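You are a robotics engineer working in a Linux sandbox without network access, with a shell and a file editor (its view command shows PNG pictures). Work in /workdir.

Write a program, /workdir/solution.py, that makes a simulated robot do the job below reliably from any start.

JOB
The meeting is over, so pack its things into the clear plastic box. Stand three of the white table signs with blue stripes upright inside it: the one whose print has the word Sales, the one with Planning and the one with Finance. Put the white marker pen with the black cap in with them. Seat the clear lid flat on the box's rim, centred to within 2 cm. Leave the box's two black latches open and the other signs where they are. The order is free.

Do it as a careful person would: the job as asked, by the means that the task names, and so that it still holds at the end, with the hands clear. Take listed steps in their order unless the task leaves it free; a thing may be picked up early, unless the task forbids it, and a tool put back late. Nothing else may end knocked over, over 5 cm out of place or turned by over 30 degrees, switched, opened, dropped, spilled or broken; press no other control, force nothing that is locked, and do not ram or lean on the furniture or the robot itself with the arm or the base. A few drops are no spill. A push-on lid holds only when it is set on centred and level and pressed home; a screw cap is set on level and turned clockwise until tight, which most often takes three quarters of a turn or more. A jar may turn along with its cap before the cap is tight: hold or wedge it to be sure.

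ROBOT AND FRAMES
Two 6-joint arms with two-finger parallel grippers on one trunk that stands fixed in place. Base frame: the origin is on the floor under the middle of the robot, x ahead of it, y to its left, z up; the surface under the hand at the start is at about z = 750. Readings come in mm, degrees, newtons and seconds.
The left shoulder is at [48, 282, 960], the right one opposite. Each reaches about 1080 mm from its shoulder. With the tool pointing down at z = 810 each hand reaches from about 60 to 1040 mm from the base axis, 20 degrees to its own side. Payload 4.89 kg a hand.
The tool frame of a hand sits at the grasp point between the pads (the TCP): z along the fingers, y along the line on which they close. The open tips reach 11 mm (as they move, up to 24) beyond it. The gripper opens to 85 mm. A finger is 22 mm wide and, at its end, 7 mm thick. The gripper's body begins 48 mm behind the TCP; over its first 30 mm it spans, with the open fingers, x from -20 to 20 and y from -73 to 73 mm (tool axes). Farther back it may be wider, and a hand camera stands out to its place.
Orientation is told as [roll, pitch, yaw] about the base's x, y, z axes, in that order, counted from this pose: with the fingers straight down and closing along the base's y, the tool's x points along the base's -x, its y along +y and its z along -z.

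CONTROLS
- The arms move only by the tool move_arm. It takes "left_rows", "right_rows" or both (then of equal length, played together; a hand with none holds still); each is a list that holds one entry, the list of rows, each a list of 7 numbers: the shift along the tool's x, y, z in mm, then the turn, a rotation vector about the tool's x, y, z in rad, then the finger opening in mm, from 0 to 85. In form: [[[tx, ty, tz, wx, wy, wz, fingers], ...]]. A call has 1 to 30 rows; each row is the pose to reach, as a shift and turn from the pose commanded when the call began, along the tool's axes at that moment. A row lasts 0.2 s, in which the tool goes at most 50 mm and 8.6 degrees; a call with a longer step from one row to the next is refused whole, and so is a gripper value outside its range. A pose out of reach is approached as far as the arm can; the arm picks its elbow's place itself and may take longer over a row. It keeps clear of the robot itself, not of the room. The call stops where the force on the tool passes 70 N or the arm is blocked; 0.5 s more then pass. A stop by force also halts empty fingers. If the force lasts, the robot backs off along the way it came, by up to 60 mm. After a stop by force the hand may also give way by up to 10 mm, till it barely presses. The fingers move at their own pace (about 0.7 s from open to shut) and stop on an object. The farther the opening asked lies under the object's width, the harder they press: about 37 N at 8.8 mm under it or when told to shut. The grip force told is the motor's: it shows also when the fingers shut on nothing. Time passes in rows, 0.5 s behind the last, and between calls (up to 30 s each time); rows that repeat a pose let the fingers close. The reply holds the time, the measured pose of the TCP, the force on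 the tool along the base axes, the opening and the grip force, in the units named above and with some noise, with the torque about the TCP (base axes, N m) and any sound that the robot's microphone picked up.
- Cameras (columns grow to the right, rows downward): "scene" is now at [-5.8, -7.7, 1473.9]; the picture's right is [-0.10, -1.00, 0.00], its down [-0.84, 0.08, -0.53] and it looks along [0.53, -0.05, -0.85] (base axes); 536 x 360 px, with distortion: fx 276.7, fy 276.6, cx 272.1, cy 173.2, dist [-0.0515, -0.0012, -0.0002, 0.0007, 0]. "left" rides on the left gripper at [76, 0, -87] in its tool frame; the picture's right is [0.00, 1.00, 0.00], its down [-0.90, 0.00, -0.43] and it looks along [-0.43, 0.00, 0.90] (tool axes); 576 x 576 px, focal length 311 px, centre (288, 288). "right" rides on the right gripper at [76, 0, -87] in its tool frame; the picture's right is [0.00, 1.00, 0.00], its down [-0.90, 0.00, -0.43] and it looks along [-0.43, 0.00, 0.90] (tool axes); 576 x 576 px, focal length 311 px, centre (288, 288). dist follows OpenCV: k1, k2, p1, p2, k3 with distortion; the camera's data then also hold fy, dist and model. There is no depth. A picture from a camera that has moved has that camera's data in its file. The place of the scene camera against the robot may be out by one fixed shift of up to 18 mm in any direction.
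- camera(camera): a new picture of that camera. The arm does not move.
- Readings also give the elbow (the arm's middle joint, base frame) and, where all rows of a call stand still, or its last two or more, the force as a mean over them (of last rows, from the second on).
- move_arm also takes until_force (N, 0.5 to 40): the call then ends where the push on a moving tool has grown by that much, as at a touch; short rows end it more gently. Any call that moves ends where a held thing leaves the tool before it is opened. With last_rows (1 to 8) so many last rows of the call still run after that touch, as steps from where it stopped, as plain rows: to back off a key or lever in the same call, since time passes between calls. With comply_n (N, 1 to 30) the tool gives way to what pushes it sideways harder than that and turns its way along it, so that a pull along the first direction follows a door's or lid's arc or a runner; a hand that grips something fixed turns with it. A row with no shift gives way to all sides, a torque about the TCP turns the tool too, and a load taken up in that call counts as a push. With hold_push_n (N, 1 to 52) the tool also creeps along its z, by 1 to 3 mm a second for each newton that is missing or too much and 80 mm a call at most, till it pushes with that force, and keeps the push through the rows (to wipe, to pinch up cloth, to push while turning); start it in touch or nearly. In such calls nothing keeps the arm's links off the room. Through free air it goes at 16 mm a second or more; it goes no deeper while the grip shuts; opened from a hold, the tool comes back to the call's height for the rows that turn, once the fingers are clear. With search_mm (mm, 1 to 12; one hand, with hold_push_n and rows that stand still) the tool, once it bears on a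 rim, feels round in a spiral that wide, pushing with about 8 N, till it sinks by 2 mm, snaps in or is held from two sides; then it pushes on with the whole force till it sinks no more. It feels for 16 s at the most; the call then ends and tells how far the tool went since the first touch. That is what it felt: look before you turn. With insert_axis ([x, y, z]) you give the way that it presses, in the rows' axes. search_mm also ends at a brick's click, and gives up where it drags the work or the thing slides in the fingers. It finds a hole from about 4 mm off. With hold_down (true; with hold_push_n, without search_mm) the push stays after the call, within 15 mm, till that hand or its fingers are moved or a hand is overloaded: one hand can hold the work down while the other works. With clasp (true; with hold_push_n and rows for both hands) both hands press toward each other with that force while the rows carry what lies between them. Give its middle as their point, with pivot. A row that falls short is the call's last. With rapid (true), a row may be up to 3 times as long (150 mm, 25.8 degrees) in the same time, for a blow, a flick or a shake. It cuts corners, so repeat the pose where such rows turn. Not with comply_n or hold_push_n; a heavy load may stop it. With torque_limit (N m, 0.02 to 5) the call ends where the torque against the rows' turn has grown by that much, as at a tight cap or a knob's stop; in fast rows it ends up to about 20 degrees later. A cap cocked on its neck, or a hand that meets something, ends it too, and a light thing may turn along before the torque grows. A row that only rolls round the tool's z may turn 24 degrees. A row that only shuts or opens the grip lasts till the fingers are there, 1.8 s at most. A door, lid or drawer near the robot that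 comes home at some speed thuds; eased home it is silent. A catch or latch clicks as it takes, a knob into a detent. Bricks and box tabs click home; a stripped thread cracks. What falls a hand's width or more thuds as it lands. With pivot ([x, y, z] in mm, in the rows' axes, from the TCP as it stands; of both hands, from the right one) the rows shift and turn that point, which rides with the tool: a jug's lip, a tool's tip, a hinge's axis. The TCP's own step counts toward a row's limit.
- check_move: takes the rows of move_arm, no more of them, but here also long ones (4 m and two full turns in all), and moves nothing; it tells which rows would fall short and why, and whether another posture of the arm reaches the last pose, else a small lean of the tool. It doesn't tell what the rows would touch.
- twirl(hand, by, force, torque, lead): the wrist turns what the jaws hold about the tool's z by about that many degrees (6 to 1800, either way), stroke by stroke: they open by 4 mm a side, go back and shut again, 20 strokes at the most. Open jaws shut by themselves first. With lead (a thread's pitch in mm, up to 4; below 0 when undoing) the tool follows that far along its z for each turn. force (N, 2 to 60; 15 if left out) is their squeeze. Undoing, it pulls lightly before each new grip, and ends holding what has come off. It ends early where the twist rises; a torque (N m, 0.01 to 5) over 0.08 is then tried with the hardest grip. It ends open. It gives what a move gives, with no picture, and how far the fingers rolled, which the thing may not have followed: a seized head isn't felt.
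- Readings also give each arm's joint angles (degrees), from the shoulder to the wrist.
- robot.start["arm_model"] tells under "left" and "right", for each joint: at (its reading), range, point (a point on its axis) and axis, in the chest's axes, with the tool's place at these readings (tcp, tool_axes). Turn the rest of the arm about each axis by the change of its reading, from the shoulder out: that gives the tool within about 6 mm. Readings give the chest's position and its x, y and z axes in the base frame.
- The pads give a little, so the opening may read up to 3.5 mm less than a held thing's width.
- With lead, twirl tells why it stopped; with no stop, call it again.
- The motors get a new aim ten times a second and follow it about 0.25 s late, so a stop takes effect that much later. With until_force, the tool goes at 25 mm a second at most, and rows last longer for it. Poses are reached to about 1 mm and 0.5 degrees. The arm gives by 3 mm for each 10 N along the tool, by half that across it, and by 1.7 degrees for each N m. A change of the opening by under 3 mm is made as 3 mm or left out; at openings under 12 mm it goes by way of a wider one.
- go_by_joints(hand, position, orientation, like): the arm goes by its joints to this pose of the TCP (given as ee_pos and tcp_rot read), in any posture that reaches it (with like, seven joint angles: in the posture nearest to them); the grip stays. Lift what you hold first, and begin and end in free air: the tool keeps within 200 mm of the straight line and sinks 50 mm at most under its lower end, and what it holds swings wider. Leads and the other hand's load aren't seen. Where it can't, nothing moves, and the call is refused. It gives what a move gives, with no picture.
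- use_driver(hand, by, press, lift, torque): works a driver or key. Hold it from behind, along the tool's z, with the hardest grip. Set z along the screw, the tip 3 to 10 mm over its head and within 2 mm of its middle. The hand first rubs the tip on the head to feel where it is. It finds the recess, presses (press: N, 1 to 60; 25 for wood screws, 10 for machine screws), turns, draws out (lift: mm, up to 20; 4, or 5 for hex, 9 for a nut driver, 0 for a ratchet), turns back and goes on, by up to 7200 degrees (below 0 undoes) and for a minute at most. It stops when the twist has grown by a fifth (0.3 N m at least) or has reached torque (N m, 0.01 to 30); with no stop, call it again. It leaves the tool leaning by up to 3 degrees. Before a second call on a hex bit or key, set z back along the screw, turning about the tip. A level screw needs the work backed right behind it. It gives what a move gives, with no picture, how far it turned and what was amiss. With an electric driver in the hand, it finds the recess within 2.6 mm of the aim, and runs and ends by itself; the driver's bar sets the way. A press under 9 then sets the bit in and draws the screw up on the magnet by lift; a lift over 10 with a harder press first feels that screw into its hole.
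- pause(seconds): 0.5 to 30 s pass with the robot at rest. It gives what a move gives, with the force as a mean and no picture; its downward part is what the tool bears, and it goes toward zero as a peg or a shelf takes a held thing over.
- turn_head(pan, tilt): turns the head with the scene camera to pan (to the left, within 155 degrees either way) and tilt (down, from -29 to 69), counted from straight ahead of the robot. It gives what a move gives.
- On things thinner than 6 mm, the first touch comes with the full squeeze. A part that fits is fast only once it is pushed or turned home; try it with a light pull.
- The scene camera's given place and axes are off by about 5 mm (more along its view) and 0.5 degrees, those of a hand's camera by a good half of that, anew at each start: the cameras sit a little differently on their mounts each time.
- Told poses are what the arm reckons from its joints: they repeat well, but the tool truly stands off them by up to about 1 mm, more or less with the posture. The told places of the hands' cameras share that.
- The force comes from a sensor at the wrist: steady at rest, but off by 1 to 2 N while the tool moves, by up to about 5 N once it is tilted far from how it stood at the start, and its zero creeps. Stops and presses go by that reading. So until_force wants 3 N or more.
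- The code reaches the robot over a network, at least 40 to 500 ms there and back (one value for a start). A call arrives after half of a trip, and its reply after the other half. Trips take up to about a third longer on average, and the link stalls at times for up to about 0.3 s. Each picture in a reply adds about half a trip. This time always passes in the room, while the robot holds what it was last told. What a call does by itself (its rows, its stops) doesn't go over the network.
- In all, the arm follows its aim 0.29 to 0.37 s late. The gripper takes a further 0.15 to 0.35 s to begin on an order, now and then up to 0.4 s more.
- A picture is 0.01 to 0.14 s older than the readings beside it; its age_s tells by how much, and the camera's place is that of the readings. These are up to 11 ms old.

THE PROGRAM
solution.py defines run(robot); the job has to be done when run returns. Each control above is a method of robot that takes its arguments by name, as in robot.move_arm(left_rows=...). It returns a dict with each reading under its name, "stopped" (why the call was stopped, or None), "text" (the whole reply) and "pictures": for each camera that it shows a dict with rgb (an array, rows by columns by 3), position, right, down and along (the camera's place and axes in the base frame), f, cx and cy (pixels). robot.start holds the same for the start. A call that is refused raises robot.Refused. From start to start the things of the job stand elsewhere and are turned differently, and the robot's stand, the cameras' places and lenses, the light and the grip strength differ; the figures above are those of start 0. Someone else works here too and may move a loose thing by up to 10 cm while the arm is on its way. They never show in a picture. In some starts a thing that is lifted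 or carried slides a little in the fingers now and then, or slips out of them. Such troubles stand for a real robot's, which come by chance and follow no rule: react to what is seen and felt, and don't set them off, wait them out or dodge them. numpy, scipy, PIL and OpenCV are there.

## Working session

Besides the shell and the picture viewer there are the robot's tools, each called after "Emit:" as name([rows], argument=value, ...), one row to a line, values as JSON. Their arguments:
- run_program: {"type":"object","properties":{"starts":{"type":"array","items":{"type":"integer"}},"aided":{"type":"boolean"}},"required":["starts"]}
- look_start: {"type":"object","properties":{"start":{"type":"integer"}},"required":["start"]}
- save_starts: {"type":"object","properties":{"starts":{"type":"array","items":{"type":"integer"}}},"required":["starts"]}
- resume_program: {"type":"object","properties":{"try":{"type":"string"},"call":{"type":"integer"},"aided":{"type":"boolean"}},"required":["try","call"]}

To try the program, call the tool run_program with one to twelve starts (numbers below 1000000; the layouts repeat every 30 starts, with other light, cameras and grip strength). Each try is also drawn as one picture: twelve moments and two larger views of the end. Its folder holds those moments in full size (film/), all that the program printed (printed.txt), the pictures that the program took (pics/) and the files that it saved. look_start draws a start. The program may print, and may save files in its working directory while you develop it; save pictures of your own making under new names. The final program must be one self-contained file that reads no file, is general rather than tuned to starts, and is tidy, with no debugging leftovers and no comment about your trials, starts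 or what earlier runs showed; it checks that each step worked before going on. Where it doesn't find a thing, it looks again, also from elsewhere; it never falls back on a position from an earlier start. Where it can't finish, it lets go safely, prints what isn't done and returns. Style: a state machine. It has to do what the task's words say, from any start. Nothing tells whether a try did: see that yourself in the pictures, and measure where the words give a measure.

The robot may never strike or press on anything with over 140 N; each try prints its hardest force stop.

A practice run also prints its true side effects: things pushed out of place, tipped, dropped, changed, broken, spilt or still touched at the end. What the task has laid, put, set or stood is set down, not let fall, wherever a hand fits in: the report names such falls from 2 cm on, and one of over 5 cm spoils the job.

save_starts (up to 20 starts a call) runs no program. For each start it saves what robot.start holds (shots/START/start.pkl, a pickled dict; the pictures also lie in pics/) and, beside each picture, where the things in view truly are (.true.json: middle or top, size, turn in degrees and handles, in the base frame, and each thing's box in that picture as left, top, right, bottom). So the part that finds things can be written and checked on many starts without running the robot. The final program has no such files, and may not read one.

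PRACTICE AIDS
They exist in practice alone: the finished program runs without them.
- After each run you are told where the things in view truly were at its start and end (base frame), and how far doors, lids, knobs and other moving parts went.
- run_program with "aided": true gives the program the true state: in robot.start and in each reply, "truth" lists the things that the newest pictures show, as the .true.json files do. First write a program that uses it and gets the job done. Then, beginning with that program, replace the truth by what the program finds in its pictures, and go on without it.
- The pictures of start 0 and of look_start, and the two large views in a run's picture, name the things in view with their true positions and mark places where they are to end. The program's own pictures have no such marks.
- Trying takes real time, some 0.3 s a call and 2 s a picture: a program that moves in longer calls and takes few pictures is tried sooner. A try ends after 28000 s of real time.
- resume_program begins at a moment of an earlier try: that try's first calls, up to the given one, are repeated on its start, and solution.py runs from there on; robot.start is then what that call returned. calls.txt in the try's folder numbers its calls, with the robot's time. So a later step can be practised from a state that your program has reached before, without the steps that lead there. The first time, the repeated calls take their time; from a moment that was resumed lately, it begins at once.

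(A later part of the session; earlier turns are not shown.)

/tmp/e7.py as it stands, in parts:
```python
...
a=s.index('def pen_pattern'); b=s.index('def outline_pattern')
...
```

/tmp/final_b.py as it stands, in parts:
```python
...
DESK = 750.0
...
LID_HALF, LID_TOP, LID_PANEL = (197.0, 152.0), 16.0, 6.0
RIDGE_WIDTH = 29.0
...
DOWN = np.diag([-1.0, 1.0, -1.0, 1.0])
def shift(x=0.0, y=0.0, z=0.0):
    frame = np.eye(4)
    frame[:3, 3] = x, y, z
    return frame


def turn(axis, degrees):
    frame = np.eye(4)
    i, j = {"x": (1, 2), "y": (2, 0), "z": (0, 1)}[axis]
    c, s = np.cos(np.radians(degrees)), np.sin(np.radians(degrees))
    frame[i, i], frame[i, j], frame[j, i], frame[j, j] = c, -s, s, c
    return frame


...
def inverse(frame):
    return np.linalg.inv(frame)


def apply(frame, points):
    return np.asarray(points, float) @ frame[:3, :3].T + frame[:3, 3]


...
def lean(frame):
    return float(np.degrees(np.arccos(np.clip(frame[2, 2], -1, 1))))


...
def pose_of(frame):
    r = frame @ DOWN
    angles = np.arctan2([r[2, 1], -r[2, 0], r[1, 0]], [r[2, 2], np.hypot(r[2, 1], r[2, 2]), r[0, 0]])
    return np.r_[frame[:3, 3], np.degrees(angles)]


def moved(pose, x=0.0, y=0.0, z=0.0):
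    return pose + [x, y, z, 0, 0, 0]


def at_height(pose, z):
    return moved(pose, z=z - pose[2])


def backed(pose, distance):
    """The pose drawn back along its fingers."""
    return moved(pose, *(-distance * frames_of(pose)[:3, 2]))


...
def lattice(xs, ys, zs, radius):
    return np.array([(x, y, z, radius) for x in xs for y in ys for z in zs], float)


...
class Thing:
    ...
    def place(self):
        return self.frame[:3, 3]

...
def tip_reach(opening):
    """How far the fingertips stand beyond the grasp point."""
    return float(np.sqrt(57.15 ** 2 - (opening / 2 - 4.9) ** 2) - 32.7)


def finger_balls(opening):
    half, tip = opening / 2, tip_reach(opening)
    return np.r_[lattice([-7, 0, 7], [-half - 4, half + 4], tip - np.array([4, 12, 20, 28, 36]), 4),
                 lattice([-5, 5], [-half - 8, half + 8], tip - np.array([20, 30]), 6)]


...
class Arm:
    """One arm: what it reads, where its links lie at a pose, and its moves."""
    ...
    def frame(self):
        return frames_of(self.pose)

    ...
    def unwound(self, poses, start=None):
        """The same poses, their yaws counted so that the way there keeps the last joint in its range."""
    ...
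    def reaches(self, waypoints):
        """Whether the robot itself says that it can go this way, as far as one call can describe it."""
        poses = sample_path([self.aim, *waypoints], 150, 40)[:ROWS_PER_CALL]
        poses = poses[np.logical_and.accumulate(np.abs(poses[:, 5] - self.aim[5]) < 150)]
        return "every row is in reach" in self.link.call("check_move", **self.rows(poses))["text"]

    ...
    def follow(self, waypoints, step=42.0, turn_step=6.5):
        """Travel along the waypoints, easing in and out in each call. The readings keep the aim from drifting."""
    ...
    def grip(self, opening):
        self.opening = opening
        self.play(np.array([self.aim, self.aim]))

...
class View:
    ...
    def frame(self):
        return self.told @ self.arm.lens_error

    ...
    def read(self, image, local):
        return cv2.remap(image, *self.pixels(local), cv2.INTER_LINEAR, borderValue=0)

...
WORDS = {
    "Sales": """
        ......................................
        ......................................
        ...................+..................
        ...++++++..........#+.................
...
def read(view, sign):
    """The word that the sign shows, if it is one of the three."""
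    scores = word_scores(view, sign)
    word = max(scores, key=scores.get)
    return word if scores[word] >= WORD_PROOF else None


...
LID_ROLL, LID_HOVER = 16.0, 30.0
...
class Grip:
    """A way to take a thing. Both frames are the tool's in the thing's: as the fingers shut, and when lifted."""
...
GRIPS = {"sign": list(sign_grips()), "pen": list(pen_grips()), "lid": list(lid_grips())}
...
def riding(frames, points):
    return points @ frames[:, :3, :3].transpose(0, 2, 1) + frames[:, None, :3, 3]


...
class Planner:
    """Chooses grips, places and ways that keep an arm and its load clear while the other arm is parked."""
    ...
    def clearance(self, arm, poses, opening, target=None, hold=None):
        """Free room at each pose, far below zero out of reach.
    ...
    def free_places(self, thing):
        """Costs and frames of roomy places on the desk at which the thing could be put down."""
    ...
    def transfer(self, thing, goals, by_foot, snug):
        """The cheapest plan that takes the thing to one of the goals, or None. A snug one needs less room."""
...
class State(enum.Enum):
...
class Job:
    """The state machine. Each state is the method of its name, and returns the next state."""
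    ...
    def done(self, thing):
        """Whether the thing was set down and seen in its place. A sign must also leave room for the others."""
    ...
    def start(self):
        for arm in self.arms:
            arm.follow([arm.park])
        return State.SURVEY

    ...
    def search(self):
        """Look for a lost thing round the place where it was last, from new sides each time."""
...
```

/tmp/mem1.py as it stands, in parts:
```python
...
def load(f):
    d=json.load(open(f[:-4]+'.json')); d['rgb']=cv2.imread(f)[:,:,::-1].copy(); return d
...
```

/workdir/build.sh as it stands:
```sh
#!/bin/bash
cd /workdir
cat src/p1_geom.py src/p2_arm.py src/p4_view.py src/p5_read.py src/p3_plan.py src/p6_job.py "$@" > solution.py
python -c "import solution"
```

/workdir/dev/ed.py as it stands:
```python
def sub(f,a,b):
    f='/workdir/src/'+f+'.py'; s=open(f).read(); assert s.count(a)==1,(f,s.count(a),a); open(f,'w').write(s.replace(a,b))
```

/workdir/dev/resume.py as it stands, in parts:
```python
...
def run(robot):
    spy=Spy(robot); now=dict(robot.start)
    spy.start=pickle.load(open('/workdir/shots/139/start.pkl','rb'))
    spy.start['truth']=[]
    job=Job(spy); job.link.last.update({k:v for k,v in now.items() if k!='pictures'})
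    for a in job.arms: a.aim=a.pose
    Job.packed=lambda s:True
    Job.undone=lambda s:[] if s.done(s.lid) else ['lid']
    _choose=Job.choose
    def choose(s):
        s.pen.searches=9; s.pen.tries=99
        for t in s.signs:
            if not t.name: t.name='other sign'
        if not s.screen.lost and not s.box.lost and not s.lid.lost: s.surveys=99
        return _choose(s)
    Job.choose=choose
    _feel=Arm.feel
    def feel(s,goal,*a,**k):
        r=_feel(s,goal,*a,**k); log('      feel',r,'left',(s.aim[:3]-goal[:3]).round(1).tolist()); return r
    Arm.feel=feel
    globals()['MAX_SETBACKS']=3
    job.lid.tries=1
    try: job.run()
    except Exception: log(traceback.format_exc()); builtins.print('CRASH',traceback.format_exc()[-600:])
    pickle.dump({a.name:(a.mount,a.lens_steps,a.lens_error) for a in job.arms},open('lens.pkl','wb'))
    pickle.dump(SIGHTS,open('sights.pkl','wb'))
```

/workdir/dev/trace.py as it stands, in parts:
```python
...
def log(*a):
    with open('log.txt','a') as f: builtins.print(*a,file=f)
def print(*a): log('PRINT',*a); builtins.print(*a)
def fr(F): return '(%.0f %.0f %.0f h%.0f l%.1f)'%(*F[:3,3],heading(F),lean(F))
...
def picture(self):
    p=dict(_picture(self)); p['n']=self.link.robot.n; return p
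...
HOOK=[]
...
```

Emit:
resume_program(try="050_start139", call=197, aided=true)

```text
start 139: the program ran to its end; ended at 728 s after 98 calls; force stops 0; side effects: storage box lid was dropped, not set down; picture: runs/053_start139/film.png
truly, at the start (base frame, mm): table sign middle [711.0, -330.0, 804.0], turned -67.0 degrees; storage box top [477.0, 105.0, 754.0], turned 87.0 degrees; table sign middle [568.0, -666.0, 804.0], turned -91.0 degrees; table sign middle [250.0, 33.0, 804.0], turned -101.0 degrees; marker pen middle [458.0, 430.0, 759.0], turned -90.0 degrees; clear box lid middle [430.0, -310.0, 758.0], turned 8.0 degrees; rim of the clear storage box top [477.0, 105.0, 881.0], turned 87.0 degrees; clear storage box middle [477.0, 105.0, 822.0], turned 87.0 degrees; right latch of the clear box middle [486.0, 313.0, 860.0], turned to 158.0 degrees (shut 0.0, open 158.0); left latch of the clear box middle [468.0, -103.0, 860.0], turned to 158.0 degrees (shut 0.0, open 158.0)
truly, at the end (base frame, mm): table sign middle [478.0, 128.0, 808.0], turned -92.0 degrees; storage box top [477.0, 105.0, 754.0], turned 87.0 degrees; table sign middle [543.0, 139.0, 808.0], turned -93.0 degrees; table sign middle [416.0, 145.0, 808.0], turned -92.0 degrees; marker pen middle [462.0, -6.0, 764.0], turned -92.0 degrees; clear box lid middle [495.0, -270.0, 811.0], turned 8.0 degrees; rim of the clear storage box top [477.0, 105.0, 881.0], turned 87.0 degrees; right latch of the clear box middle [486.0, 313.0, 860.0], turned to 158.0 degrees (shut 0.0, open 158.0); earbud case lid middle [745.0, -562.0, 937.0], turned to -0.0 degrees (shut 0.0, open 100.0); table sign middle [600.0, 600.0, 804.0], turned -76.0 degrees; earbud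 case middle [745.0, -562.0, 916.0], turned -70.0 degrees
truly, parts that move: right latch of the clear box turns from 0 (shut) to 158 (open) degrees: 158 at the start, 158 to 158 on the way, 158 at the end; left latch of the clear box turns from 0 (shut) to 158 (open) degrees: 158 at the start, 158 to 158 on the way, 158 at the end; earbud case lid turns from 0 (shut) to 100 (open) degrees: -0 at the start, -0 to -0 on the way, -0 at the end; right cable flap turns from 0 (shut) to 100 (open) degrees: -0 at the start, -0 to -0 on the way, -0 at the end; canister flap turns from 0 (shut) to 130 (open) degrees: -0 at the start, -0 to -0 on the way, -0 at the end
Setback in APPROACH: the fingers met something before they were round the lid
Setback in APPROACH: the fingers met something before they were round the lid
Setback in APPROACH: the fingers met something before they were round the lid
Setback in APPROACH: the fingers met something before they were round the lid
Not done: lid.
```

```bash
cd /workdir && cut -c1-230 $(ls -d runs/*_start139 | tail -1)/log.txt | grep -v "^    sight" | tail -45
```

```text
#0-3 t490 cpu0.0 START  ->SURVEY
#3-35 t546 cpu40.7 SURVEY box(477 106 750 h87 l0.0) lid(495 -268 802 h8 l20.7) pen(471 -7 754 h-3 l0.0) screen(790 -29 750 h90 l0.0) ?(415 144 750 h88 l0.0) ?(599 599 750 h104 l0.0) ?(478 127 750 h88 l0.0) ?(545 139 750 h88 l0.0) 
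#35-40 t586 cpu0.8 INSPECT box (477 105 750 h87 l0.0) doubt=0 lost=0 done=0 err [-0.4, 0.1, -2.0] yaw+0.4 truetilt 0 
#40-45 t595 cpu1.7 INSPECT lid (495 -267 802 h8 l20.7) doubt=0 lost=0 done=0 err [0.6, -0.2, -1.3] yaw+0.3 truetilt 20 
#45-45 t595 cpu0.1 PLAN lid ('right', [516.0, -409.0, 777.0, -37.0, -0.0, -172.0], '', 'box', '(477 105 881 h87 l0.0)', 2) ->APPROACH
      feel False left [0.0, 0.0, 0.0]
      #54 move_arm [516.1, -411.0, 783.4] w 42.0 F [-0.6, -0.7, -0.1] stopped in row 8 (right hand): the force on the tool changed by as muc 
      feel True left [1.0, -6.6, 17.1]
#45-54 t622 APPROACH lid -> setback
PRINT Setback in APPROACH: the fingers met something before they were round the lid
#54-56 t626 cpu0.0 RECOVER  
#56-59 t630 cpu1.7 INSPECT lid (496 -268 802 h8 l20.7) doubt=0 lost=0 done=0 err [1.0, -0.3, -1.3] yaw+0.2 truetilt 20 
#59-59 t630 cpu0.1 PLAN lid ('right', [516.0, -409.0, 777.0, 37.0, 0.0, 8.0], '', 'box', '(477 105 881 h87 l0.0)', 2) ->APPROACH
      feel False left [0.0, 0.0, 0.0]
      #68 move_arm [516.2, -411.3, 783.6] w 42.4 F [-0.9, -0.2, 0.2] stopped in row 8 (right hand): the force on the tool changed by as muc 
      feel True left [0.9, -6.8, 17.3]
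#59-68 t656 APPROACH lid -> setback
PRINT Setback in APPROACH: the fingers met something before they were round the lid
#68-70 t659 cpu0.0 RECOVER  
#70-73 t663 cpu1.8 INSPECT lid (495 -268 802 h8 l20.7) doubt=0 lost=0 done=0 err [0.4, -0.3, -1.3] yaw+0.2 truetilt 20 
#73-73 t663 cpu0.2 PLAN lid ('right', [515.0, -409.0, 777.0, 37.0, 0.0, 8.0], '', 'box', '(477 105 881 h87 l0.0)', 2) ->APPROACH
      feel False left [0.0, 0.0, 0.0]
      #81 move_arm [515.4, -411.0, 783.5] w 42.4 F [-1.3, -0.1, 0.4] stopped in row 8 (right hand): the force on the tool changed by as muc 
      feel True left [0.7, -6.5, 17.2]
#73-81 t684 APPROACH lid -> setback
PRINT Setback in APPROACH: the fingers met something before they were round the lid
#81-83 t688 cpu0.0 RECOVER  
#83-86 t692 cpu1.6 INSPECT lid (495 -268 802 h8 l20.7) doubt=0 lost=0 done=0 err [0.6, -0.5, -1.3] yaw+0.2 truetilt 20 
#86-86 t692 cpu0.2 PLAN lid ('right', [516.0, -409.0, 777.0, -37.0, -0.0, -172.0], '', 'box', '(477 105 881 h87 l0.0)', 2) ->APPROACH
      feel False left [0.0, 0.0, 0.0]
      #95 move_arm [516.5, -411.1, 783.5] w 42.0 F [-1.2, -0.3, 0.4] stopped in row 8 (right hand): the force on the tool changed by as muc 
      feel True left [1.6, -6.5, 17.2]
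#86-95 t719 APPROACH lid -> setback
PRINT Setback in APPROACH: the fingers met something before they were round the lid
#95-98 t728 cpu0.0 FINISH  ->DONE
PRINT Not done: lid.
```

```bash
cd /workdir && python - <<'E'
import glob,re
for f in sorted(glob.glob('runs/0[2-4]*/log.txt')):
    L=[l for l in open(f) if not l.startswith('    ') or 'hooked' in l]
    for i,l in enumerate(L):
        m=re.search(r'INSPECT lid \((.*?) l([\d.]+)\).*lost=0',l)
        if m and float(m.group(2))>12 and i+1<len(L) and 'PLAN lid' in L[i+1]:
            p=re.search(r"\('(\w+)', \[(.*?)\]",L[i+1])
            nxt=[x for x in L[i+2:i+9] if 'Setback' in x or 'hooked' in x or 'PLAN' in x]
            print(f.split('/')[1],m.group(1),m.group(2),p and p.group(1),p and p.group(2).replace('.0',''),'|',nxt[0][:60].strip() if nxt else '')
E
```

```text
032_start1 570 -68 849 h-135 25.2 right 461, 8, 906, -2, -21, 45 | PRINT Setback: the lid slipped out of the fingers
032_start1 530 -94 837 h-117 23.4 right 399, -46, 876, -10, -23, 63 | PRINT Setback: the lid slipped out of the fingers
032_start5 438 -143 823 h-9 28.9 right 455, -33, 915, 13, -0, -9 | PRINT Setback: the lid slipped out of the fingers
033_start10 451 -92 825 h-22 28.6 right 494, 11, 917, 13, 0, -22 | PRINT Setback: the lid slipped out of the fingers
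033_start10 478 -87 823 h-9 29.0 right 496, 23, 916, 13, 0, -9 | PRINT Setback: the lid slipped out of the fingers
033_start10 478 -85 823 h-9 29.0 right 495, 25, 916, 13, 0, -9 | PRINT Setback: the lid slipped out of the fingers
033_start10 496 -62 831 h-2 32.4 right 500, 43, 931, 16, 0, -2 | hooked at [-7.5, 0.8, -2.7, 0.1, 0.0, -0.2]
033_start11 469 -68 848 h38 25.4 right 377, 18, 919, 4, -16, 38 | PRINT Setback: the lid slipped out of the fingers
033_start12 562 -197 824 h-11 29.0 right 584, -88, 917, 13, 0, -11 | PRINT Setback: the lid slipped out of the fingers
033_start13 502 -202 839 h32 23.7 right 423, -105, 911, 4, -13, 32 | PRINT Setback: the lid slipped out of the fingers
033_start13 523 -176 846 h48 24.5 right 413, -105, 908, -0, -19, 48 | PRINT Setback: the lid slipped out of the fingers
033_start13 515 -190 842 h49 23.3 right 404, -119, 901, -1, -18, 49 | hooked at [-8.4, 0.5, -2.7, -0.0, -0.1, -0.3]
033_start14 532 -199 839 h-33 23.9 right 451, -317, 815, 37, 12, -33 | PRINT Setback: the lid slipped out of the fingers
033_start14 505 -210 823 h-19 28.9 right 542, -105, 916, 13, 0, -19 | hooked at [-7.5, 2.0, -2.7, 0.2, 0.1, -0.6]
033_start15 450 -115 823 h-11 29.0 right 472, -6, 916, 13, 0, -11 | PRINT Setback: the lid slipped out of the fingers
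033_start2 551 -107 832 h26 23.3 right 484, -3, 908, 5, -10, 26 | PRINT Setback: the lid slipped out of the fingers
033_start2 544 -72 841 h31 24.5 right 466, 25, 914, 5, -14, 31 | PRINT Setback: the lid slipped out of the fingers
033_start2 548 -70 841 h66 24.1 right 416, -33, 887, -7, -22, 66 | hooked at [-8.3, 1.6, 6.8, 1.4, 0.0, 0.2]
033_start9 502 -182 833 h62 25.1 right 371, -125, 858, -16, -25, 62 | PRINT Setback: the lid slipped out of the fingers
033_start9 481 -185 830 h66 24.2 right 347, -137, 855, -16, -24, 66 | PRINT Setback: the lid slipped out of the fingers
033_start9 456 -174 836 h97 22.5 right 593, -176, 882, -7, 21, -83 | hooked at [-8.6, -1.4, -0.2, 0.6, -0.2, -0.0]
035_start37 566 -229 834 h63 21.8 right 437, -183, 880, -7, -20, 63 | hooked at [-8.2, 1.2, -2.9, 0.1, 0.0, -0.2]
045_start93 516 -47 848 h46 24.9 right 408, 26, 913, 1, -18, 46 | hooked at [-8.9, 0.9, 0.1, 0.5, -0.1, 0.1]
```

```bash
cd /workdir && cp -r src /tmp/src_final_b && cat > /tmp/h5.py <<'E'
from ed import sub
sub('p3_plan','''LID_ROLL, LID_HOVER = 16.0, 30.0
''','''LID_ROLL, LID_HOVER = 16.0, 30.0
''')
sub('p3_plan','''    """Pinches of the ridge round the lid. The outer finger reaches its lower edge, so that the lid does not droop."""
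    for side, flip, along in itertools.product((0, 90, 180, 270), (0, 180), (0, -30, 30, -60, 60)):
        edge = LID_HALF[0 if side % 180 else 1] - RIDGE_WIDTH / 2
        tool = shift(along, edge, 11) @ turn("x", -LID_ROLL) @ DOWN
        outer_tip = apply(tool, [0, RIDGE_WIDTH / 2 + 2, tip_reach(RIDGE_WIDTH)])[2]
        tool = turn("z", side) @ tool @ shift(z=outer_tip / -tool[2, 2]) @ turn("z", flip)
        yield Grip(abs(along) / 3 + (25 if side % 180 else 0), 42.0, tool, tool)
''','''    """Pinches of the ridge round the lid. The outer finger reaches its lower edge, so that the lid does not droop.

    Those with less roll are for the low side of a leaning lid, where the desk is in that finger's way.
    """
    for side, flip, along, roll in itertools.product(
            (0, 90, 180, 270), (0, 180), (0, -30, 30, -60, 60), (LID_ROLL, LID_ROLL / 2, 0)):
        edge = LID_HALF[0 if side % 180 else 1] - RIDGE_WIDTH / 2
        tool = shift(along, edge, 11) @ turn("x", -roll) @ DOWN
        outer, inner = apply(tool, [(0, y * (RIDGE_WIDTH / 2 + 2), tip_reach(RIDGE_WIDTH)) for y in (1, -1)])[:, 2]
        tool = turn("z", side) @ tool @ shift(z=min(outer, inner - LID_PANEL) / -tool[2, 2]) @ turn("z", flip)
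        yield Grip(abs(along) / 3 + (25 if side % 180 else 0) + 2 * (LID_ROLL - roll), 42.0, tool, tool)
''')
sub('p3_plan','''        costs = np.array([grip.cost for grip in grips])
''','''        costs = np.array([grip.cost for grip in grips])
        if thing.kind == "lid":
            fingers = finger_balls(opening)
            costs += 10 * np.maximum(0, DESK - 3 - (riding(frames, fingers[:, :3])[..., 2] - fingers[:, 3]).min(1))
''')
E
./py /tmp/h5.py
cat > /tmp/g4.py <<'E'
from fake import *
f=finger_balls(42.)
for th in (0,10,15,20.7,25,29,35):
    F=shift(z=DESK)@turn('x',-th)@shift(y=-LID_HALF[1])
    out=[]
    for g in GRIPS['lid'][:3]:
        out.append(round(DESK-(apply(F@g.reach,f[:,:3])[:,2]-f[:,3]).min(),1))
    print(th,out,[g.cost+10*max(0,d-3) for g,d in zip(GRIPS['lid'],out)])
E
./py /tmp/g4.py
python - <<'E'
s=open('/workdir/dev/resume.py').read()
s=s.replace("    globals()['MAX_SETBACKS']","""    _pic=Arm.picture
    def pic(s):
        p=_pic(s)
        if s.load is not None: log('      HELD',[(t['centre'],t['tilt']) for t in spy.truth if t['name']=='clear box lid'],'model',fr(s.frame@inverse(job.transfer.grip.hold)),'w',s.width)
        return p
    Arm.picture=pic
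    globals()['MAX_SETBACKS']""")
open('/workdir/dev/resume.py','w').write(s)
E
./build.sh dev/trace.py dev/resume.py
```

```text
0 [np.float64(1.1), np.float64(-1.7), np.float64(-7.5)] [0.0, 16.0, 32.0]
10 [np.float64(2.7), np.float64(0.1), np.float64(-5.5)] [0.0, 16.0, 32.0]
15 [np.float64(3.5), np.float64(1.1), np.float64(-4.4)] [np.float64(5.0), 16.0, 32.0]
20.7 [np.float64(4.5), np.float64(2.2), np.float64(-3.0)] [np.float64(15.0), 16.0, 32.0]
25 [np.float64(5.2), np.float64(3.1), np.float64(-2.0)] [np.float64(22.0), np.float64(17.0), 32.0]
29 [np.float64(5.9), np.float64(3.9), np.float64(-1.0)] [np.float64(29.000000000000004), np.float64(25.0), 32.0]
35 [np.float64(6.9), np.float64(5.1), np.float64(0.6)] [np.float64(39.0), np.float64(37.0), 32.0]
```

Emit:
resume_program(try="050_start139", call=197, aided=true)

```text
start 139: the program ran to its end; ended at 749 s after 110 calls; force stops 0; side effects: none; picture: runs/054_start139/film.png
truly, at the start (base frame, mm): table sign middle [711.0, -330.0, 804.0], turned -67.0 degrees; storage box top [477.0, 105.0, 754.0], turned 87.0 degrees; table sign middle [568.0, -666.0, 804.0], turned -91.0 degrees; table sign middle [250.0, 33.0, 804.0], turned -101.0 degrees; marker pen middle [458.0, 430.0, 759.0], turned -90.0 degrees; clear box lid middle [430.0, -310.0, 758.0], turned 8.0 degrees; rim of the clear storage box top [477.0, 105.0, 881.0], turned 87.0 degrees; clear storage box middle [477.0, 105.0, 822.0], turned 87.0 degrees; right latch of the clear box middle [486.0, 313.0, 860.0], turned to 158.0 degrees (shut 0.0, open 158.0); left latch of the clear box middle [468.0, -103.0, 860.0], turned to 158.0 degrees (shut 0.0, open 158.0)
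truly, at the end (base frame, mm): table sign middle [485.0, 127.0, 808.0], turned -93.0 degrees; storage box top [485.0, 104.0, 754.0], turned 87.0 degrees; table sign middle [551.0, 138.0, 808.0], turned -93.0 degrees; table sign middle [423.0, 144.0, 808.0], turned -92.0 degrees; marker pen middle [469.0, -6.0, 764.0], turned -93.0 degrees; clear box lid middle [483.0, 104.0, 889.0], turned 87.0 degrees; rim of the clear storage box top [485.0, 104.0, 881.0], turned 87.0 degrees; right latch of the clear box middle [495.0, 312.0, 860.0], turned to 158.0 degrees (shut 0.0, open 158.0); earbud case lid middle [745.0, -562.0, 937.0], turned to -0.0 degrees (shut 0.0, open 100.0); table sign middle [600.0, 600.0, 804.0], turned -76.0 degrees; earbud case middle [745.0, -562.0, 916.0], turned -70.0 degrees
truly, parts that move: right latch of the clear box turns from 0 (shut) to 158 (open) degrees: 158 at the start, 158 to 158 on the way, 158 at the end; left latch of the clear box turns from 0 (shut) to 158 (open) degrees: 158 at the start, 158 to 158 on the way, 158 at the end; earbud case lid turns from 0 (shut) to 100 (open) degrees: -0 at the start, -0 to -0 on the way, -0 at the end; right cable flap turns from 0 (shut) to 100 (open) degrees: -0 at the start, -0 to -0 on the way, -0 at the end; canister flap turns from 0 (shut) to 130 (open) degrees: -0 at the start, -0 to -0 on the way, -0 at the end
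Setback in TAKE: the lid slipped out of the fingers
All is packed and the lid is seated.
```

```bash
cd /workdir && cut -c1-170 $(ls -d runs/*_start139 | tail -1)/log.txt | grep -v "^    sight" | grep -v move_arm | tail -n +4 | head -50
```

```text
#40-45 t595 cpu1.9 INSPECT lid (495 -268 802 h8 l20.6) doubt=0 lost=0 done=0 err [0.7, -0.3, -1.1] yaw+0.3 truetilt 20 
#45-45 t595 cpu0.1 PLAN lid ('right', [515.0, -406.0, 778.0, -29.0, -0.0, -172.0], '', 'box', '(477 105 881 h87 l0.0)', 2) ->APPROACH
      feel False left [0.0, 0.0, 0.0]
      feel True left [0.7, -6.0, 14.7]
#45-53 t620 cpu1.3 APPROACH  ->TAKE
#53-55 t625 TAKE lid -> setback
PRINT Setback in TAKE: the lid slipped out of the fingers
#55-58 t630 cpu0.0 RECOVER  
#58-70 t653 cpu8.4 SEARCH lid (496 -264 750 h6 l0.0) doubt=1 lost=0 done=0 err [0.2, 0.3, 0.0] yaw+0.5 truetilt 0 
#70-73 t665 cpu1.2 INSPECT lid (496 -264 750 h6 l0.0) doubt=0 lost=0 done=0 err [0.3, 0.2, 0.0] yaw+0.5 truetilt 0 
#73-73 t665 cpu0.2 PLAN lid ('right', [510.0, -405.0, 777.0, -16.0, -0.0, -174.0], '', 'box', '(477 105 881 h87 l0.0)', 4) ->APPROACH
      feel False left [0.0, 0.0, 0.0]
      feel True left [-0.9, 0.0, 13.0]
#73-81 t689 cpu0.4 APPROACH  ->TAKE
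#81-83 t694 cpu0.0 TAKE  ->CARRY
      HELD [([474.0, 106.0, 943.0], 1)] model (477 106 936 h87 l0.4) w 29.3
#83-88 t703 cpu0.4 CARRY  ->SET_DOWN
      feel False left [0.0, 0.0, 0.0]
      feel False left [0.0, 0.0, 0.0]
      feel False left [0.0, 0.0, 0.0]
      feel False left [0.0, 0.0, 0.0]
      feel False left [0.0, 0.0, 0.0]
      feel False left [0.0, 0.0, 0.0]
      feel False left [0.0, 0.0, 0.0]
      feel False left [0.0, 0.0, 0.0]
      feel True left [0.4, 0.2, 8.7]
    hooked at [8.4, -1.2, 2.7, 0.7, 0.1, -0.2]
#88-100 t728 cpu0.0 SET_DOWN  
#100-105 t739 cpu0.8 INSPECT box (485 104 750 h87 l0.0) doubt=0 lost=0 done=0 err [-0.5, -0.0, -2.0] yaw+0.3 truetilt 0 
#105-108 t743 cpu0.9 INSPECT lid (482 104 881 h87 l0.0) doubt=0 lost=0 done=1 err [-1.0, -0.0, 0.0] yaw+0.4 truetilt 0 
#108-110 t749 cpu0.0 FINISH  ->DONE
PRINT All is packed and the lid is seated.
```

```bash
cd /workdir && grep -A3 "45-53" runs/054_start139/log.txt | cut -c1-220; cat > dev/lean.py <<'E'


# ======== practice only: lid alone; it is first leaned on the box's latch or rim, to exercise the grip at its low edge
def install(job):
    sp=job.link.robot; rng=np.random.default_rng(int(sp.start['pictures']['left']['rgb'].sum())%2**31)
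    Job.packed=lambda s:True
    Job.undone=lambda s:[] if s.done(s.lid) else ['lid']
    _choose=Job.choose
    def choose(s):
        for t,w in zip([t for t in s.signs if not t.name],list(WORDS)+['other sign']*9): t.name=w
        return _choose(s)
    Job.choose=choose
    st=dict(n=0)
    _carry=Job.carry
    def carry(s):
        arm,plan=s.arm,s.transfer
        if st['n']>=2 or lean(s.lid.frame)>5: return _carry(s)
        st['n']+=1
        box=s.box.frame
        box=min([box@turn('z',a) for a in (0,180)],key=lambda F:F[1,0])   # x toward the robot's right
        out,z=[(214.,122.),(200.,140.)][int(rng.random()<.3)]
        out+=rng.uniform(-3,3)
        th=np.degrees(np.arcsin(z/304)); low=out+304*np.cos(np.radians(th))
        for spin in (90,-90):
            goal=box@shift(low,rng.uniform(-25,25),1)@turn('y',th)@shift(-152)@turn('z',spin)
            pose=arm.unwound(pose_of(goal@plan.grip.hold))
            if pose[2]<DESK+60: break
        if s.planner.clearance(arm,moved(pose,z=40),30,s.lid,plan.grip.hold)[0]<0 or not arm.reaches([moved(pose,z=60),pose]):
            log('   no lean',pose.round()); st['n']=9; return _carry(s)
        arm.follow([at_height(arm.aim,960),at_height(pose,960),moved(pose,z=30)],20,4); arm.feel(moved(pose,z=-3),3,2)
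        s.lid.frame=goal; arm.load=None; arm.grip(42); arm.follow([backed(arm.aim,20),backed(arm.aim,120)],10)
        s.lid.doubted=True; s.lid.tries=1; log('   LEANED',fr(goal))
        return State.CHOOSE
    Job.carry=carry
    _transfer=Planner.transfer
    def transfer(s,thing,*a):
        keep=GRIPS['lid']
        if st['n']<2 and lean(thing.frame)<5:   # take the right-hand edge, so that it can be the low one
            GRIPS['lid']=[g for g in keep if (thing.frame@g.reach)[1,3]<thing.place[1]-100]
            p=_transfer(s,thing,s.free_places(thing),*a[1:])
        else: p=_transfer(s,thing,*a)
        GRIPS['lid']=keep
        if p: log('      roll %.0f'%lean(p.grip.hold@DOWN))
        return p
    Planner.transfer=transfer
    _take=Job.take
    def take(s):
        arm=s.arm; r=_take(s); p=arm.picture()
        log('      HELD',[(t['centre'],t['tilt']) for t in sp.truth if t['name']=='clear box lid'],'model',fr(arm.frame@inverse(s.transfer.grip.hold)),'w',arm.width)
        return r
    Job.take=take
    _hk=Job.hook_lid
    def hk(s):
        log('      OVER',[(t['centre'],t['tilt']) for t in sp.truth if t['name']=='clear box lid']); _hk(s)
    Job.hook_lid=hk
    _feel=Arm.feel
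    def feel(s,goal,*a,**k):
        r=_feel(s,goal,*a,**k)
        if r and s.load is None: log('      touch at %+.1f'%(np.linalg.norm(s.aim[:3]-goal[:3])-12))
        return r
    Arm.feel=feel
    globals()['MAX_SETBACKS']=6
HOOK.append(install)
E
cat > /tmp/h6.py <<'E'
from ed import sub
sub('p3_plan','''            fingers = finger_balls(opening)
            costs += 10 * np.maximum(0, DESK - 3 - (riding(frames, fingers[:, :3])[..., 2] - fingers[:, 3]).min(1))
''','''            tips = lattice([0], [-opening / 2 - FINGER_END, opening / 2 + FINGER_END], [tip_reach(opening)], 0)
            costs += 10 * np.maximum(0, DESK - 4 - riding(frames, tips[:, :3])[..., 2].min(1))
''')
sub('p2_arm','''OPEN = 85.0
''','''OPEN, FINGER_END = 85.0, 7.0
''')
E
./py /tmp/h6.py; cat > /tmp/g4.py <<'E'
from fake import *
f=lattice([0],[-28,28],[tip_reach(42)],0)
for th in (0,10,15,20.7,25,29,35):
    F=shift(z=DESK)@turn('x',-th)@shift(y=-LID_HALF[1])
    out=[float(round(DESK-(apply(F@g.reach,f[:,:3])[:,2]).min(),1)) for g in GRIPS['lid'][:3]]
    print(th,out,[round(g.cost+10*max(0,d-4)) for g,d in zip(GRIPS['lid'],out)])
E
./py /tmp/g4.py; ./build.sh dev/trace.py dev/lean.py
```

```text
#45-53 t620 cpu1.3 APPROACH  ->TAKE
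      #55 move_arm [515.1, -406.4, 888.2] w 0.0 F [-1.2, -0.3, -0.3] stopped in row 8 (right hand): the held thing left the tool; the comma 
#53-55 t625 TAKE lid -> setback
PRINT Setback in TAKE: the lid slipped out of the fingers
0 [1.7, -1.3, -7.5] [0, 16, 32]
10 [3.6, 0.9, -5.0] [0, 16, 32]
15 [4.5, 2.0, -3.8] [5, 16, 32]
20.7 [5.5, 3.2, -2.2] [15, 16, 32]
25 [6.2, 4.1, -1.1] [22, 17, 32]
29 [6.8, 4.9, -0.0] [28, 25, 32]
35 [7.7, 6.1, 1.6] [37, 37, 32]
```

Emit:
run_program(starts=[109,125,130], aided=true)

```text
start 109: the program ran to its end; ended at 183 s after 92 calls; force stops 0; side effects: none; picture: runs/055_start109/film.png
truly, at the start (base frame, mm): table sign middle [711.0, -330.0, 804.0], turned -67.0 degrees; storage box top [477.0, 105.0, 754.0], turned 87.0 degrees; table sign middle [568.0, -666.0, 804.0], turned -91.0 degrees; table sign middle [250.0, 33.0, 804.0], turned -101.0 degrees; marker pen middle [458.0, 430.0, 759.0], turned -90.0 degrees; clear box lid middle [430.0, -310.0, 758.0], turned 8.0 degrees; rim of the clear storage box top [477.0, 105.0, 881.0], turned 87.0 degrees; left latch of the clear box middle [468.0, -103.0, 860.0], turned to 158.0 degrees (shut 0.0, open 158.0); right latch of the clear box middle [486.0, 313.0, 860.0], turned to 158.0 degrees (shut 0.0, open 158.0); clear storage box middle [477.0, 105.0, 822.0], turned 87.0 degrees; earbud case lid middle [745.0, -562.0, 937.0], turned to -0.0 degrees (shut 0.0, open 100.0); power bank middle [796.0, -491.0, 917.0], turned -133.0 degrees; earbud case middle [745.0, -562.0, 916.0], turned -70.0 degrees; canister flap middle [856.0, -541.0, 1032.0], turned to -0.0 degrees (shut 0.0, open 130.0); yellow canister lid middle [855.0, -542.0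, 1020.0], turned -123.0 degrees; bead charm middle [793.0, -559.0, 913.0], turned -98.0 degrees
truly, at the end (base frame, mm): table sign middle [711.0, -330.0, 804.0], turned -67.0 degrees; storage box top [485.0, 103.0, 754.0], turned 87.0 degrees; table sign middle [568.0, -666.0, 804.0], turned -91.0 degrees; table sign middle [250.0, 33.0, 804.0], turned -101.0 degrees; marker pen middle [458.0, 430.0, 759.0], turned -90.0 degrees; clear box lid middle [484.0, 103.0, 889.0], turned 88.0 degrees; rim of the clear storage box top [485.0, 103.0, 881.0], turned 87.0 degrees; right latch of the clear box middle [495.0, 311.0, 860.0], turned to 158.0 degrees (shut 0.0, open 158.0); earbud case lid middle [745.0, -562.0, 937.0], turned to -0.0 degrees (shut 0.0, open 100.0); table sign middle [600.0, 600.0, 804.0], turned -76.0 degrees; earbud case middle [745.0, -562.0, 916.0], turned -70.0 degrees; black marker pen cap middle [511.0, 430.0, 760.0], turned -90.0 degrees
truly, parts that move: left latch of the clear box turns from 0 (shut) to 158 (open) degrees: 158 at the start, 158 to 158 on the way, 158 at the end; right latch of the clear box turns from 0 (shut) to 158 (open) degrees: 158 at the start, 158 to 158 on the way, 158 at the end; earbud case lid turns from 0 (shut) to 100 (open) degrees: -0 at the start, -0 to -0 on the way, -0 at the end; canister flap turns from 0 (shut) to 130 (open) degrees: -0 at the start, -0 to -0 on the way, -0 at the end; right cable flap turns from 0 (shut) to 100 (open) degrees: -0 at the start, -0 to -0 on the way, -0 at the end
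All is packed and the lid is seated.

start 125: the program ran to its end; ended at 160 s after 81 calls; force stops 0; side effects: none; picture: runs/055_start125/film.png
truly, at the start (base frame, mm): table sign middle [689.0, -400.0, 804.0], turned -88.0 degrees; storage box top [519.0, 171.0, 754.0], turned -89.0 degrees; table sign middle [522.0, -560.0, 804.0], turned 161.0 degrees; table sign middle [260.0, 169.0, 804.0], turned -71.0 degrees; marker pen middle [458.0, 480.0, 759.0], turned -90.0 degrees; clear box lid middle [415.0, -245.0, 758.0], turned 8.0 degrees; rim of the clear storage box top [519.0, 171.0, 881.0], turned -89.0 degrees; left latch of the clear box middle [517.0, 379.0, 860.0], turned to 158.0 degrees (shut 0.0, open 158.0); clear storage box middle [519.0, 171.0, 822.0], turned -89.0 degrees; right latch of the clear box middle [521.0, -37.0, 860.0], turned to 158.0 degrees (shut 0.0, open 158.0); earbud case lid middle [745.0, -512.0, 937.0], turned to -0.0 degrees (shut 0.0, open 100.0); power bank middle [796.0, -441.0, 917.0], turned -133.0 degrees; canister flap middle [856.0, -491.0, 1032.0], turned to -0.0 degrees (shut 0.0, open 130.0); earbud case middle [745.0, -512.0, 916.0], turned -70.0 degrees; yellow canister lid middle [855.0, -492.0, 1020.0], turned -123.0 degrees
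truly, at the end (base frame, mm): table sign middle [689.0, -400.0, 804.0], turned -88.0 degrees; storage box top [512.0, 173.0, 754.0], turned -89.0 degrees; table sign middle [522.0, -560.0, 804.0], turned 161.0 degrees; table sign middle [260.0, 169.0, 804.0], turned -71.0 degrees; marker pen middle [458.0, 480.0, 759.0], turned -90.0 degrees; clear box lid middle [514.0, 173.0, 889.0], turned -89.0 degrees; rim of the clear storage box top [512.0, 173.0, 881.0], turned -89.0 degrees; left latch of the clear box middle [510.0, 381.0, 860.0], turned to 158.0 degrees (shut 0.0, open 158.0); earbud case lid middle [745.0, -512.0, 937.0], turned to -0.0 degrees (shut 0.0, open 100.0); black marker pen cap middle [511.0, 480.0, 760.0], turned -90.0 degrees; earbud case middle [745.0, -512.0, 916.0], turned -70.0 degrees; table sign middle [600.0, 650.0, 804.0], turned -76.0 degrees
truly, parts that move: left latch of the clear box turns from 0 (shut) to 158 (open) degrees: 158 at the start, 158 to 158 on the way, 158 at the end; right latch of the clear box turns from 0 (shut) to 158 (open) degrees: 158 at the start, 158 to 158 on the way, 158 at the end; earbud case lid turns from 0 (shut) to 100 (open) degrees: -0 at the start, -0 to -0 on the way, -0 at the end; canister flap turns from 0 (shut) to 130 (open) degrees: -0 at the start, -0 to -0 on the way, -0 at the end; right pedestal top drawer slides from 0 (shut) to 360 (open) mm: 0 at the start, 0 to 0 on the way, 0 at the end; right cable flap turns from 0 (shut) to 100 (open) degrees: -0 at the start, -0 to -0 on the way, -0 at the end
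All is packed and the lid is seated.

start 130: the program ran to its end; ended at 193 s after 101 calls; force stops 0; side effects: none; picture: runs/055_start130/film.png
truly, at the start (base frame, mm): table sign middle [784.0, 6.0, 804.0], turned 99.0 degrees; storage box top [569.0, 221.0, 754.0], turned -89.0 degrees; table sign middle [519.0, -482.0, 804.0], turned 66.0 degrees; table sign middle [289.0, 141.0, 804.0], turned -87.0 degrees; marker pen middle [508.0, 530.0, 759.0], turned -90.0 degrees; clear box lid middle [429.0, -179.0, 758.0], turned 8.0 degrees; rim of the clear storage box top [569.0, 221.0, 881.0], turned -89.0 degrees; left latch of the clear box middle [567.0, 429.0, 860.0], turned to 158.0 degrees (shut 0.0, open 158.0); clear storage box middle [569.0, 221.0, 822.0], turned -89.0 degrees; right latch of the clear box middle [571.0, 13.0, 860.0], turned to 158.0 degrees (shut 0.0, open 158.0); black marker pen cap middle [561.0, 530.0, 760.0], turned -90.0 degrees
truly, at the end (base frame, mm): table sign middle [784.0, 6.0, 804.0], turned 99.0 degrees; storage box top [560.0, 223.0, 754.0], turned -90.0 degrees; table sign middle [514.0, -515.0, 804.0], turned 61.0 degrees; table sign middle [289.0, 141.0, 804.0], turned -87.0 degrees; marker pen middle [508.0, 530.0, 759.0], turned -90.0 degrees; clear box lid middle [562.0, 223.0, 889.0], turned -90.0 degrees; rim of the clear storage box top [560.0, 223.0, 881.0], turned -90.0 degrees; left latch of the clear box middle [559.0, 431.0, 860.0], turned to 158.0 degrees (shut 0.0, open 158.0); black marker pen cap middle [561.0, 530.0, 760.0], turned -90.0 degrees
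truly, parts that move: left latch of the clear box turns from 0 (shut) to 158 (open) degrees: 158 at the start, 158 to 158 on the way, 158 at the end; right latch of the clear box turns from 0 (shut) to 158 (open) degrees: 158 at the start, 158 to 158 on the way, 158 at the end; earbud case lid turns from 0 (shut) to 100 (open) degrees: -0 at the start, -0 to -0 on the way, -0 at the end; canister flap turns from 0 (shut) to 130 (open) degrees: -0 at the start, -0 to -0 on the way, -0 at the end; right pedestal top drawer slides from 0 (shut) to 360 (open) mm: 0 at the start, 0 to 0 on the way, 0 at the end; drawer key turns from 0 (shut) to 90 (open) degrees: 90 at the start, 90 to 90 on the way, 90 at the end; right cable flap turns from 0 (shut) to 100 (open) degrees: -0 at the start, -0 to -0 on the way, -0 at the end
All is packed and the lid is seated.
```

```bash
cd /workdir && for d in $(ls -d runs/055_*); do echo $d; grep -E "PLAN|HELD|LEAN|lean|OVER|touch|roll|PRINT|INSPECT lid|Error" $d/log.txt | sed -E 's/#[0-9]+-[0-9]+ t[0-9]+ cpu[0-9.]+ //; s/\.0,/,/g; s/doubt=0 lost=0 //' | cut -c1-130; done
```

```text
runs/055_start109
INSPECT lid (429 -310 750 h8 l0.0) done=0 err [-0.7, 0.4, 0.0] yaw+0.1 truetilt 0 
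      roll 16
PLAN lid ('right', [449, -450, 777, -16, -0, -172.0], '', 'box', '(437 -326 750 h90 l0.0)', 2) ->APPROACH
      touch at +1.1
      HELD [([430, -307, 940.0], 1)] model (430 -309 934 h8 l0.6) w 29.2
   LEANED (436 -246 812 h-3 l23.7)
INSPECT lid (437 -249 801 h-2 l20.0) done=0 err [0.7, 0.5, -0.3] yaw-0.3 truetilt 20 
      roll 8
PLAN lid ('right', [431, -389, 779, -28, -0, -182.0], '', 'box', '(477 105 881 h87 l0.0)', 2) ->APPROACH
      touch at +3.3
      HELD [([436, -249, 990.0], 20)] model (436 -248 984 h-2 l19.8) w 28.8
      OVER [([477, 106, 927.0], 5)]
INSPECT lid (483 103 881 h88 l0.0) done=1 err [-0.6, 0.2, 0.0] yaw-0.5 truetilt 0 
PRINT All is packed and the lid is seated.
runs/055_start125
INSPECT lid (417 -245 750 h8 l0.0) done=0 err [2.1, -0.2, 0.0] yaw+0.3 truetilt 0 
      roll 16
PLAN lid ('right', [438, -386, 777, -16, -0, -172.0], '', 'box', '(443 -280 750 h-180 l0.0)', 2) ->APPROACH
      touch at +1.6
      HELD [([415, -243, 940.0], 0)] model (417 -245 933 h8 l0.4) w 29.2
   no lean [ 508. -325.  780.  -40.   -0. -179.]
      OVER [([522, 171, 941.0], 0)]
INSPECT lid (516 173 881 h91 l0.0) done=1 err [2.2, 0.5, 0.0] yaw-0.4 truetilt 0 
PRINT All is packed and the lid is seated.
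runs/055_start130
INSPECT lid (429 -180 750 h8 l0.0) done=0 err [0.1, -1.3, 0.0] yaw+0.2 truetilt 0 
      roll 16
PLAN lid ('right', [449, -321, 777, -16, -0, -172.0], '', 'box', '(491 -168 750 h180 l0.0)', 4) ->APPROACH
      touch at +1.0
      HELD [([429, -219, 942.0], 0)] model (430 -222 935 h8 l0.3) w 29.2
   LEANED (557 -135 812 h0 l23.7)
INSPECT lid (557 -135 801 h1 l20.0) done=0 err [0.6, -0.9, -0.4] yaw-0.3 truetilt 20 
      roll 8
PLAN lid ('right', [558, -276, 779, 28, 0, 1.0], '', 'box', '(569 221 881 h90 l0.0)', 2) ->APPROACH
      touch at +3.4
      HELD [([555, -136, 991.0], 20)] model (556 -136 986 h1 l20.4) w 28.4
      OVER [([571, 223, 939.0], 1)]
INSPECT lid (562 222 881 h90 l0.0) done=1 err [-0.3, -0.7, -0.0] yaw+0.2 truetilt 0 
PRINT All is packed and the lid is seated.
```

```bash
cd /workdir && python - <<'E'
import pickle
for s in pickle.load(open('runs/055_start130/sights.pkl','rb')):
    print(s['n'],s['state'],[t['centre'] for t in s['truth'] if t['name']=='table sign' and t['centre'][1]<-400],end='; ')
E
echo; grep -nE "^#|LEANED|move_arm" runs/055_start130/log.txt | cut -c1-95 | sed -n 3,22p
cat > /tmp/h7.py <<'E'
from ed import sub
sub('p3_plan','''    by_foot: bool = False

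''','''    by_foot: bool = False
    slack: float = 8.0  # how far short of its depth the hand may be stopped by a touch

''')
sub('p3_plan','''        yield Grip(abs(along) / 3 + (25 if side % 180 else 0) + 2 * (LID_ROLL - roll), 42.0, tool, tool)
''','''        cost = abs(along) / 3 + (25 if side % 180 else 0) + 2 * (LID_ROLL - roll)
        yield Grip(cost, 42.0, tool, tool, slack=4.5 if roll == LID_ROLL else 6.5)
''')
sub('p3_plan','''            costs += 10 * np.maximum(0, DESK - 4 - riding(frames, tips[:, :3])[..., 2].min(1))
''','''            in_desk = DESK - riding(frames, tips[:, :3])[..., 2].min(1)
            costs += 20 * np.maximum(0, in_desk + 1 - [grip.slack for grip in grips])
''')
sub('p6_job','''@ up > (4.5 if thing is self.lid else 8):''','''@ up > plan.grip.slack:''')
E
./py /tmp/h7.py
python - <<'E'
s=open('/workdir/dev/lean.py').read()
s=s.replace("[int(rng.random()<.3)]","[1]").replace("(200.,140.)","(192.,141.)")
s=s.replace("        else: p=_transfer(s,thing,*a)\n","""        else:
            if lean(thing.frame)>5 and not st.get('once'):
                st['once']=1; want=[8,0][int(job.box.place[1]>200)]
                GRIPS['lid']=[g for g in keep if abs(lean(g.hold@DOWN)-want)<1 and (thing.frame@g.reach)[2,3]<DESK+45]
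            p=_transfer(s,thing,*a)
""")
s=s.replace("    _carry=Job.carry\n","    _carry=Job.carry\n")
open('/workdir/dev/lean.py','w').write(s)
E
./build.sh dev/trace.py dev/lean.py
```

```text
39 inspect [[519.0, -482.0, 804.0]]; 44 inspect [[519.0, -482.0, 804.0]]; 48 approach [[519.0, -482.0, 804.0]]; 63 inspect [[514.0, -515.0, 804.0]]; 67 approach [[514.0, -515.0, 804.0]]; 79 carry [[514.0, -515.0, 804.0]]; 96 inspect [[514.0, -515.0, 804.0]]; 99 inspect [[514.0, -515.0, 804.0]]; 
4:#34-39 t76 cpu0.8 INSPECT box (569 221 750 h90 l0.0) doubt=0 lost=0 done=0 err [-0.1, -0.5, -
6:#39-44 t84 cpu1.0 INSPECT lid (429 -180 750 h8 l0.0) doubt=0 lost=0 done=0 err [0.1, -1.3, 0.
8:#44-44 t84 cpu0.2 PLAN lid ('right', [449.0, -321.0, 777.0, -16.0, -0.0, -172.0], '', 'box', 
10:      #52 move_arm [449.5, -320.7, 778.3] w 42.3 F [0.4, -0.2, -1.1] stopped in row 11 (righ
12:#44-52 t104 cpu0.5 APPROACH  ->TAKE
13:#52-54 t109 cpu0.0 TAKE  ->CARRY
15:      #58 move_arm [557.6, -275.6, 780.5] w 29.2 F [0.5, -0.6, 0.2] stopped in row 17 (right
16:   LEANED (557 -135 812 h0 l23.7)
18:#60-63 t126 cpu1.4 INSPECT lid (557 -135 801 h1 l20.0) doubt=0 lost=0 done=0 err [0.6, -0.9,
20:#63-63 t126 cpu0.2 PLAN lid ('right', [558.0, -276.0, 779.0, 28.0, 0.0, 1.0], '', 'box', '(5
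22:      #71 move_arm [558.6, -277.2, 781.8] w 42.3 F [0.8, -0.4, -0.4] stopped in row 10 (righ
24:#63-71 t146 cpu1.5 APPROACH  ->TAKE
25:#71-73 t151 cpu0.0 TAKE  ->CARRY
28:#74-79 t159 cpu0.4 CARRY  ->SET_DOWN
30:      #89 move_arm [420.4, 220.9, 912.0] w 28.4 F [0.5, -0.2, -1.0] stopped in row 3 (right 
32:#79-91 t178 cpu0.0 SET_DOWN  
34:#91-96 t187 cpu0.7 INSPECT box (558 222 750 h90 l0.0) doubt=0 lost=0 done=0 err [-1.7, -1.0,
36:#96-99 t189 cpu0.6 INSPECT lid (562 222 881 h90 l0.0) doubt=0 lost=0 done=1 err [-0.3, -0.7,
37:#99-101 t193 cpu0.0 FINISH  ->DONE
```

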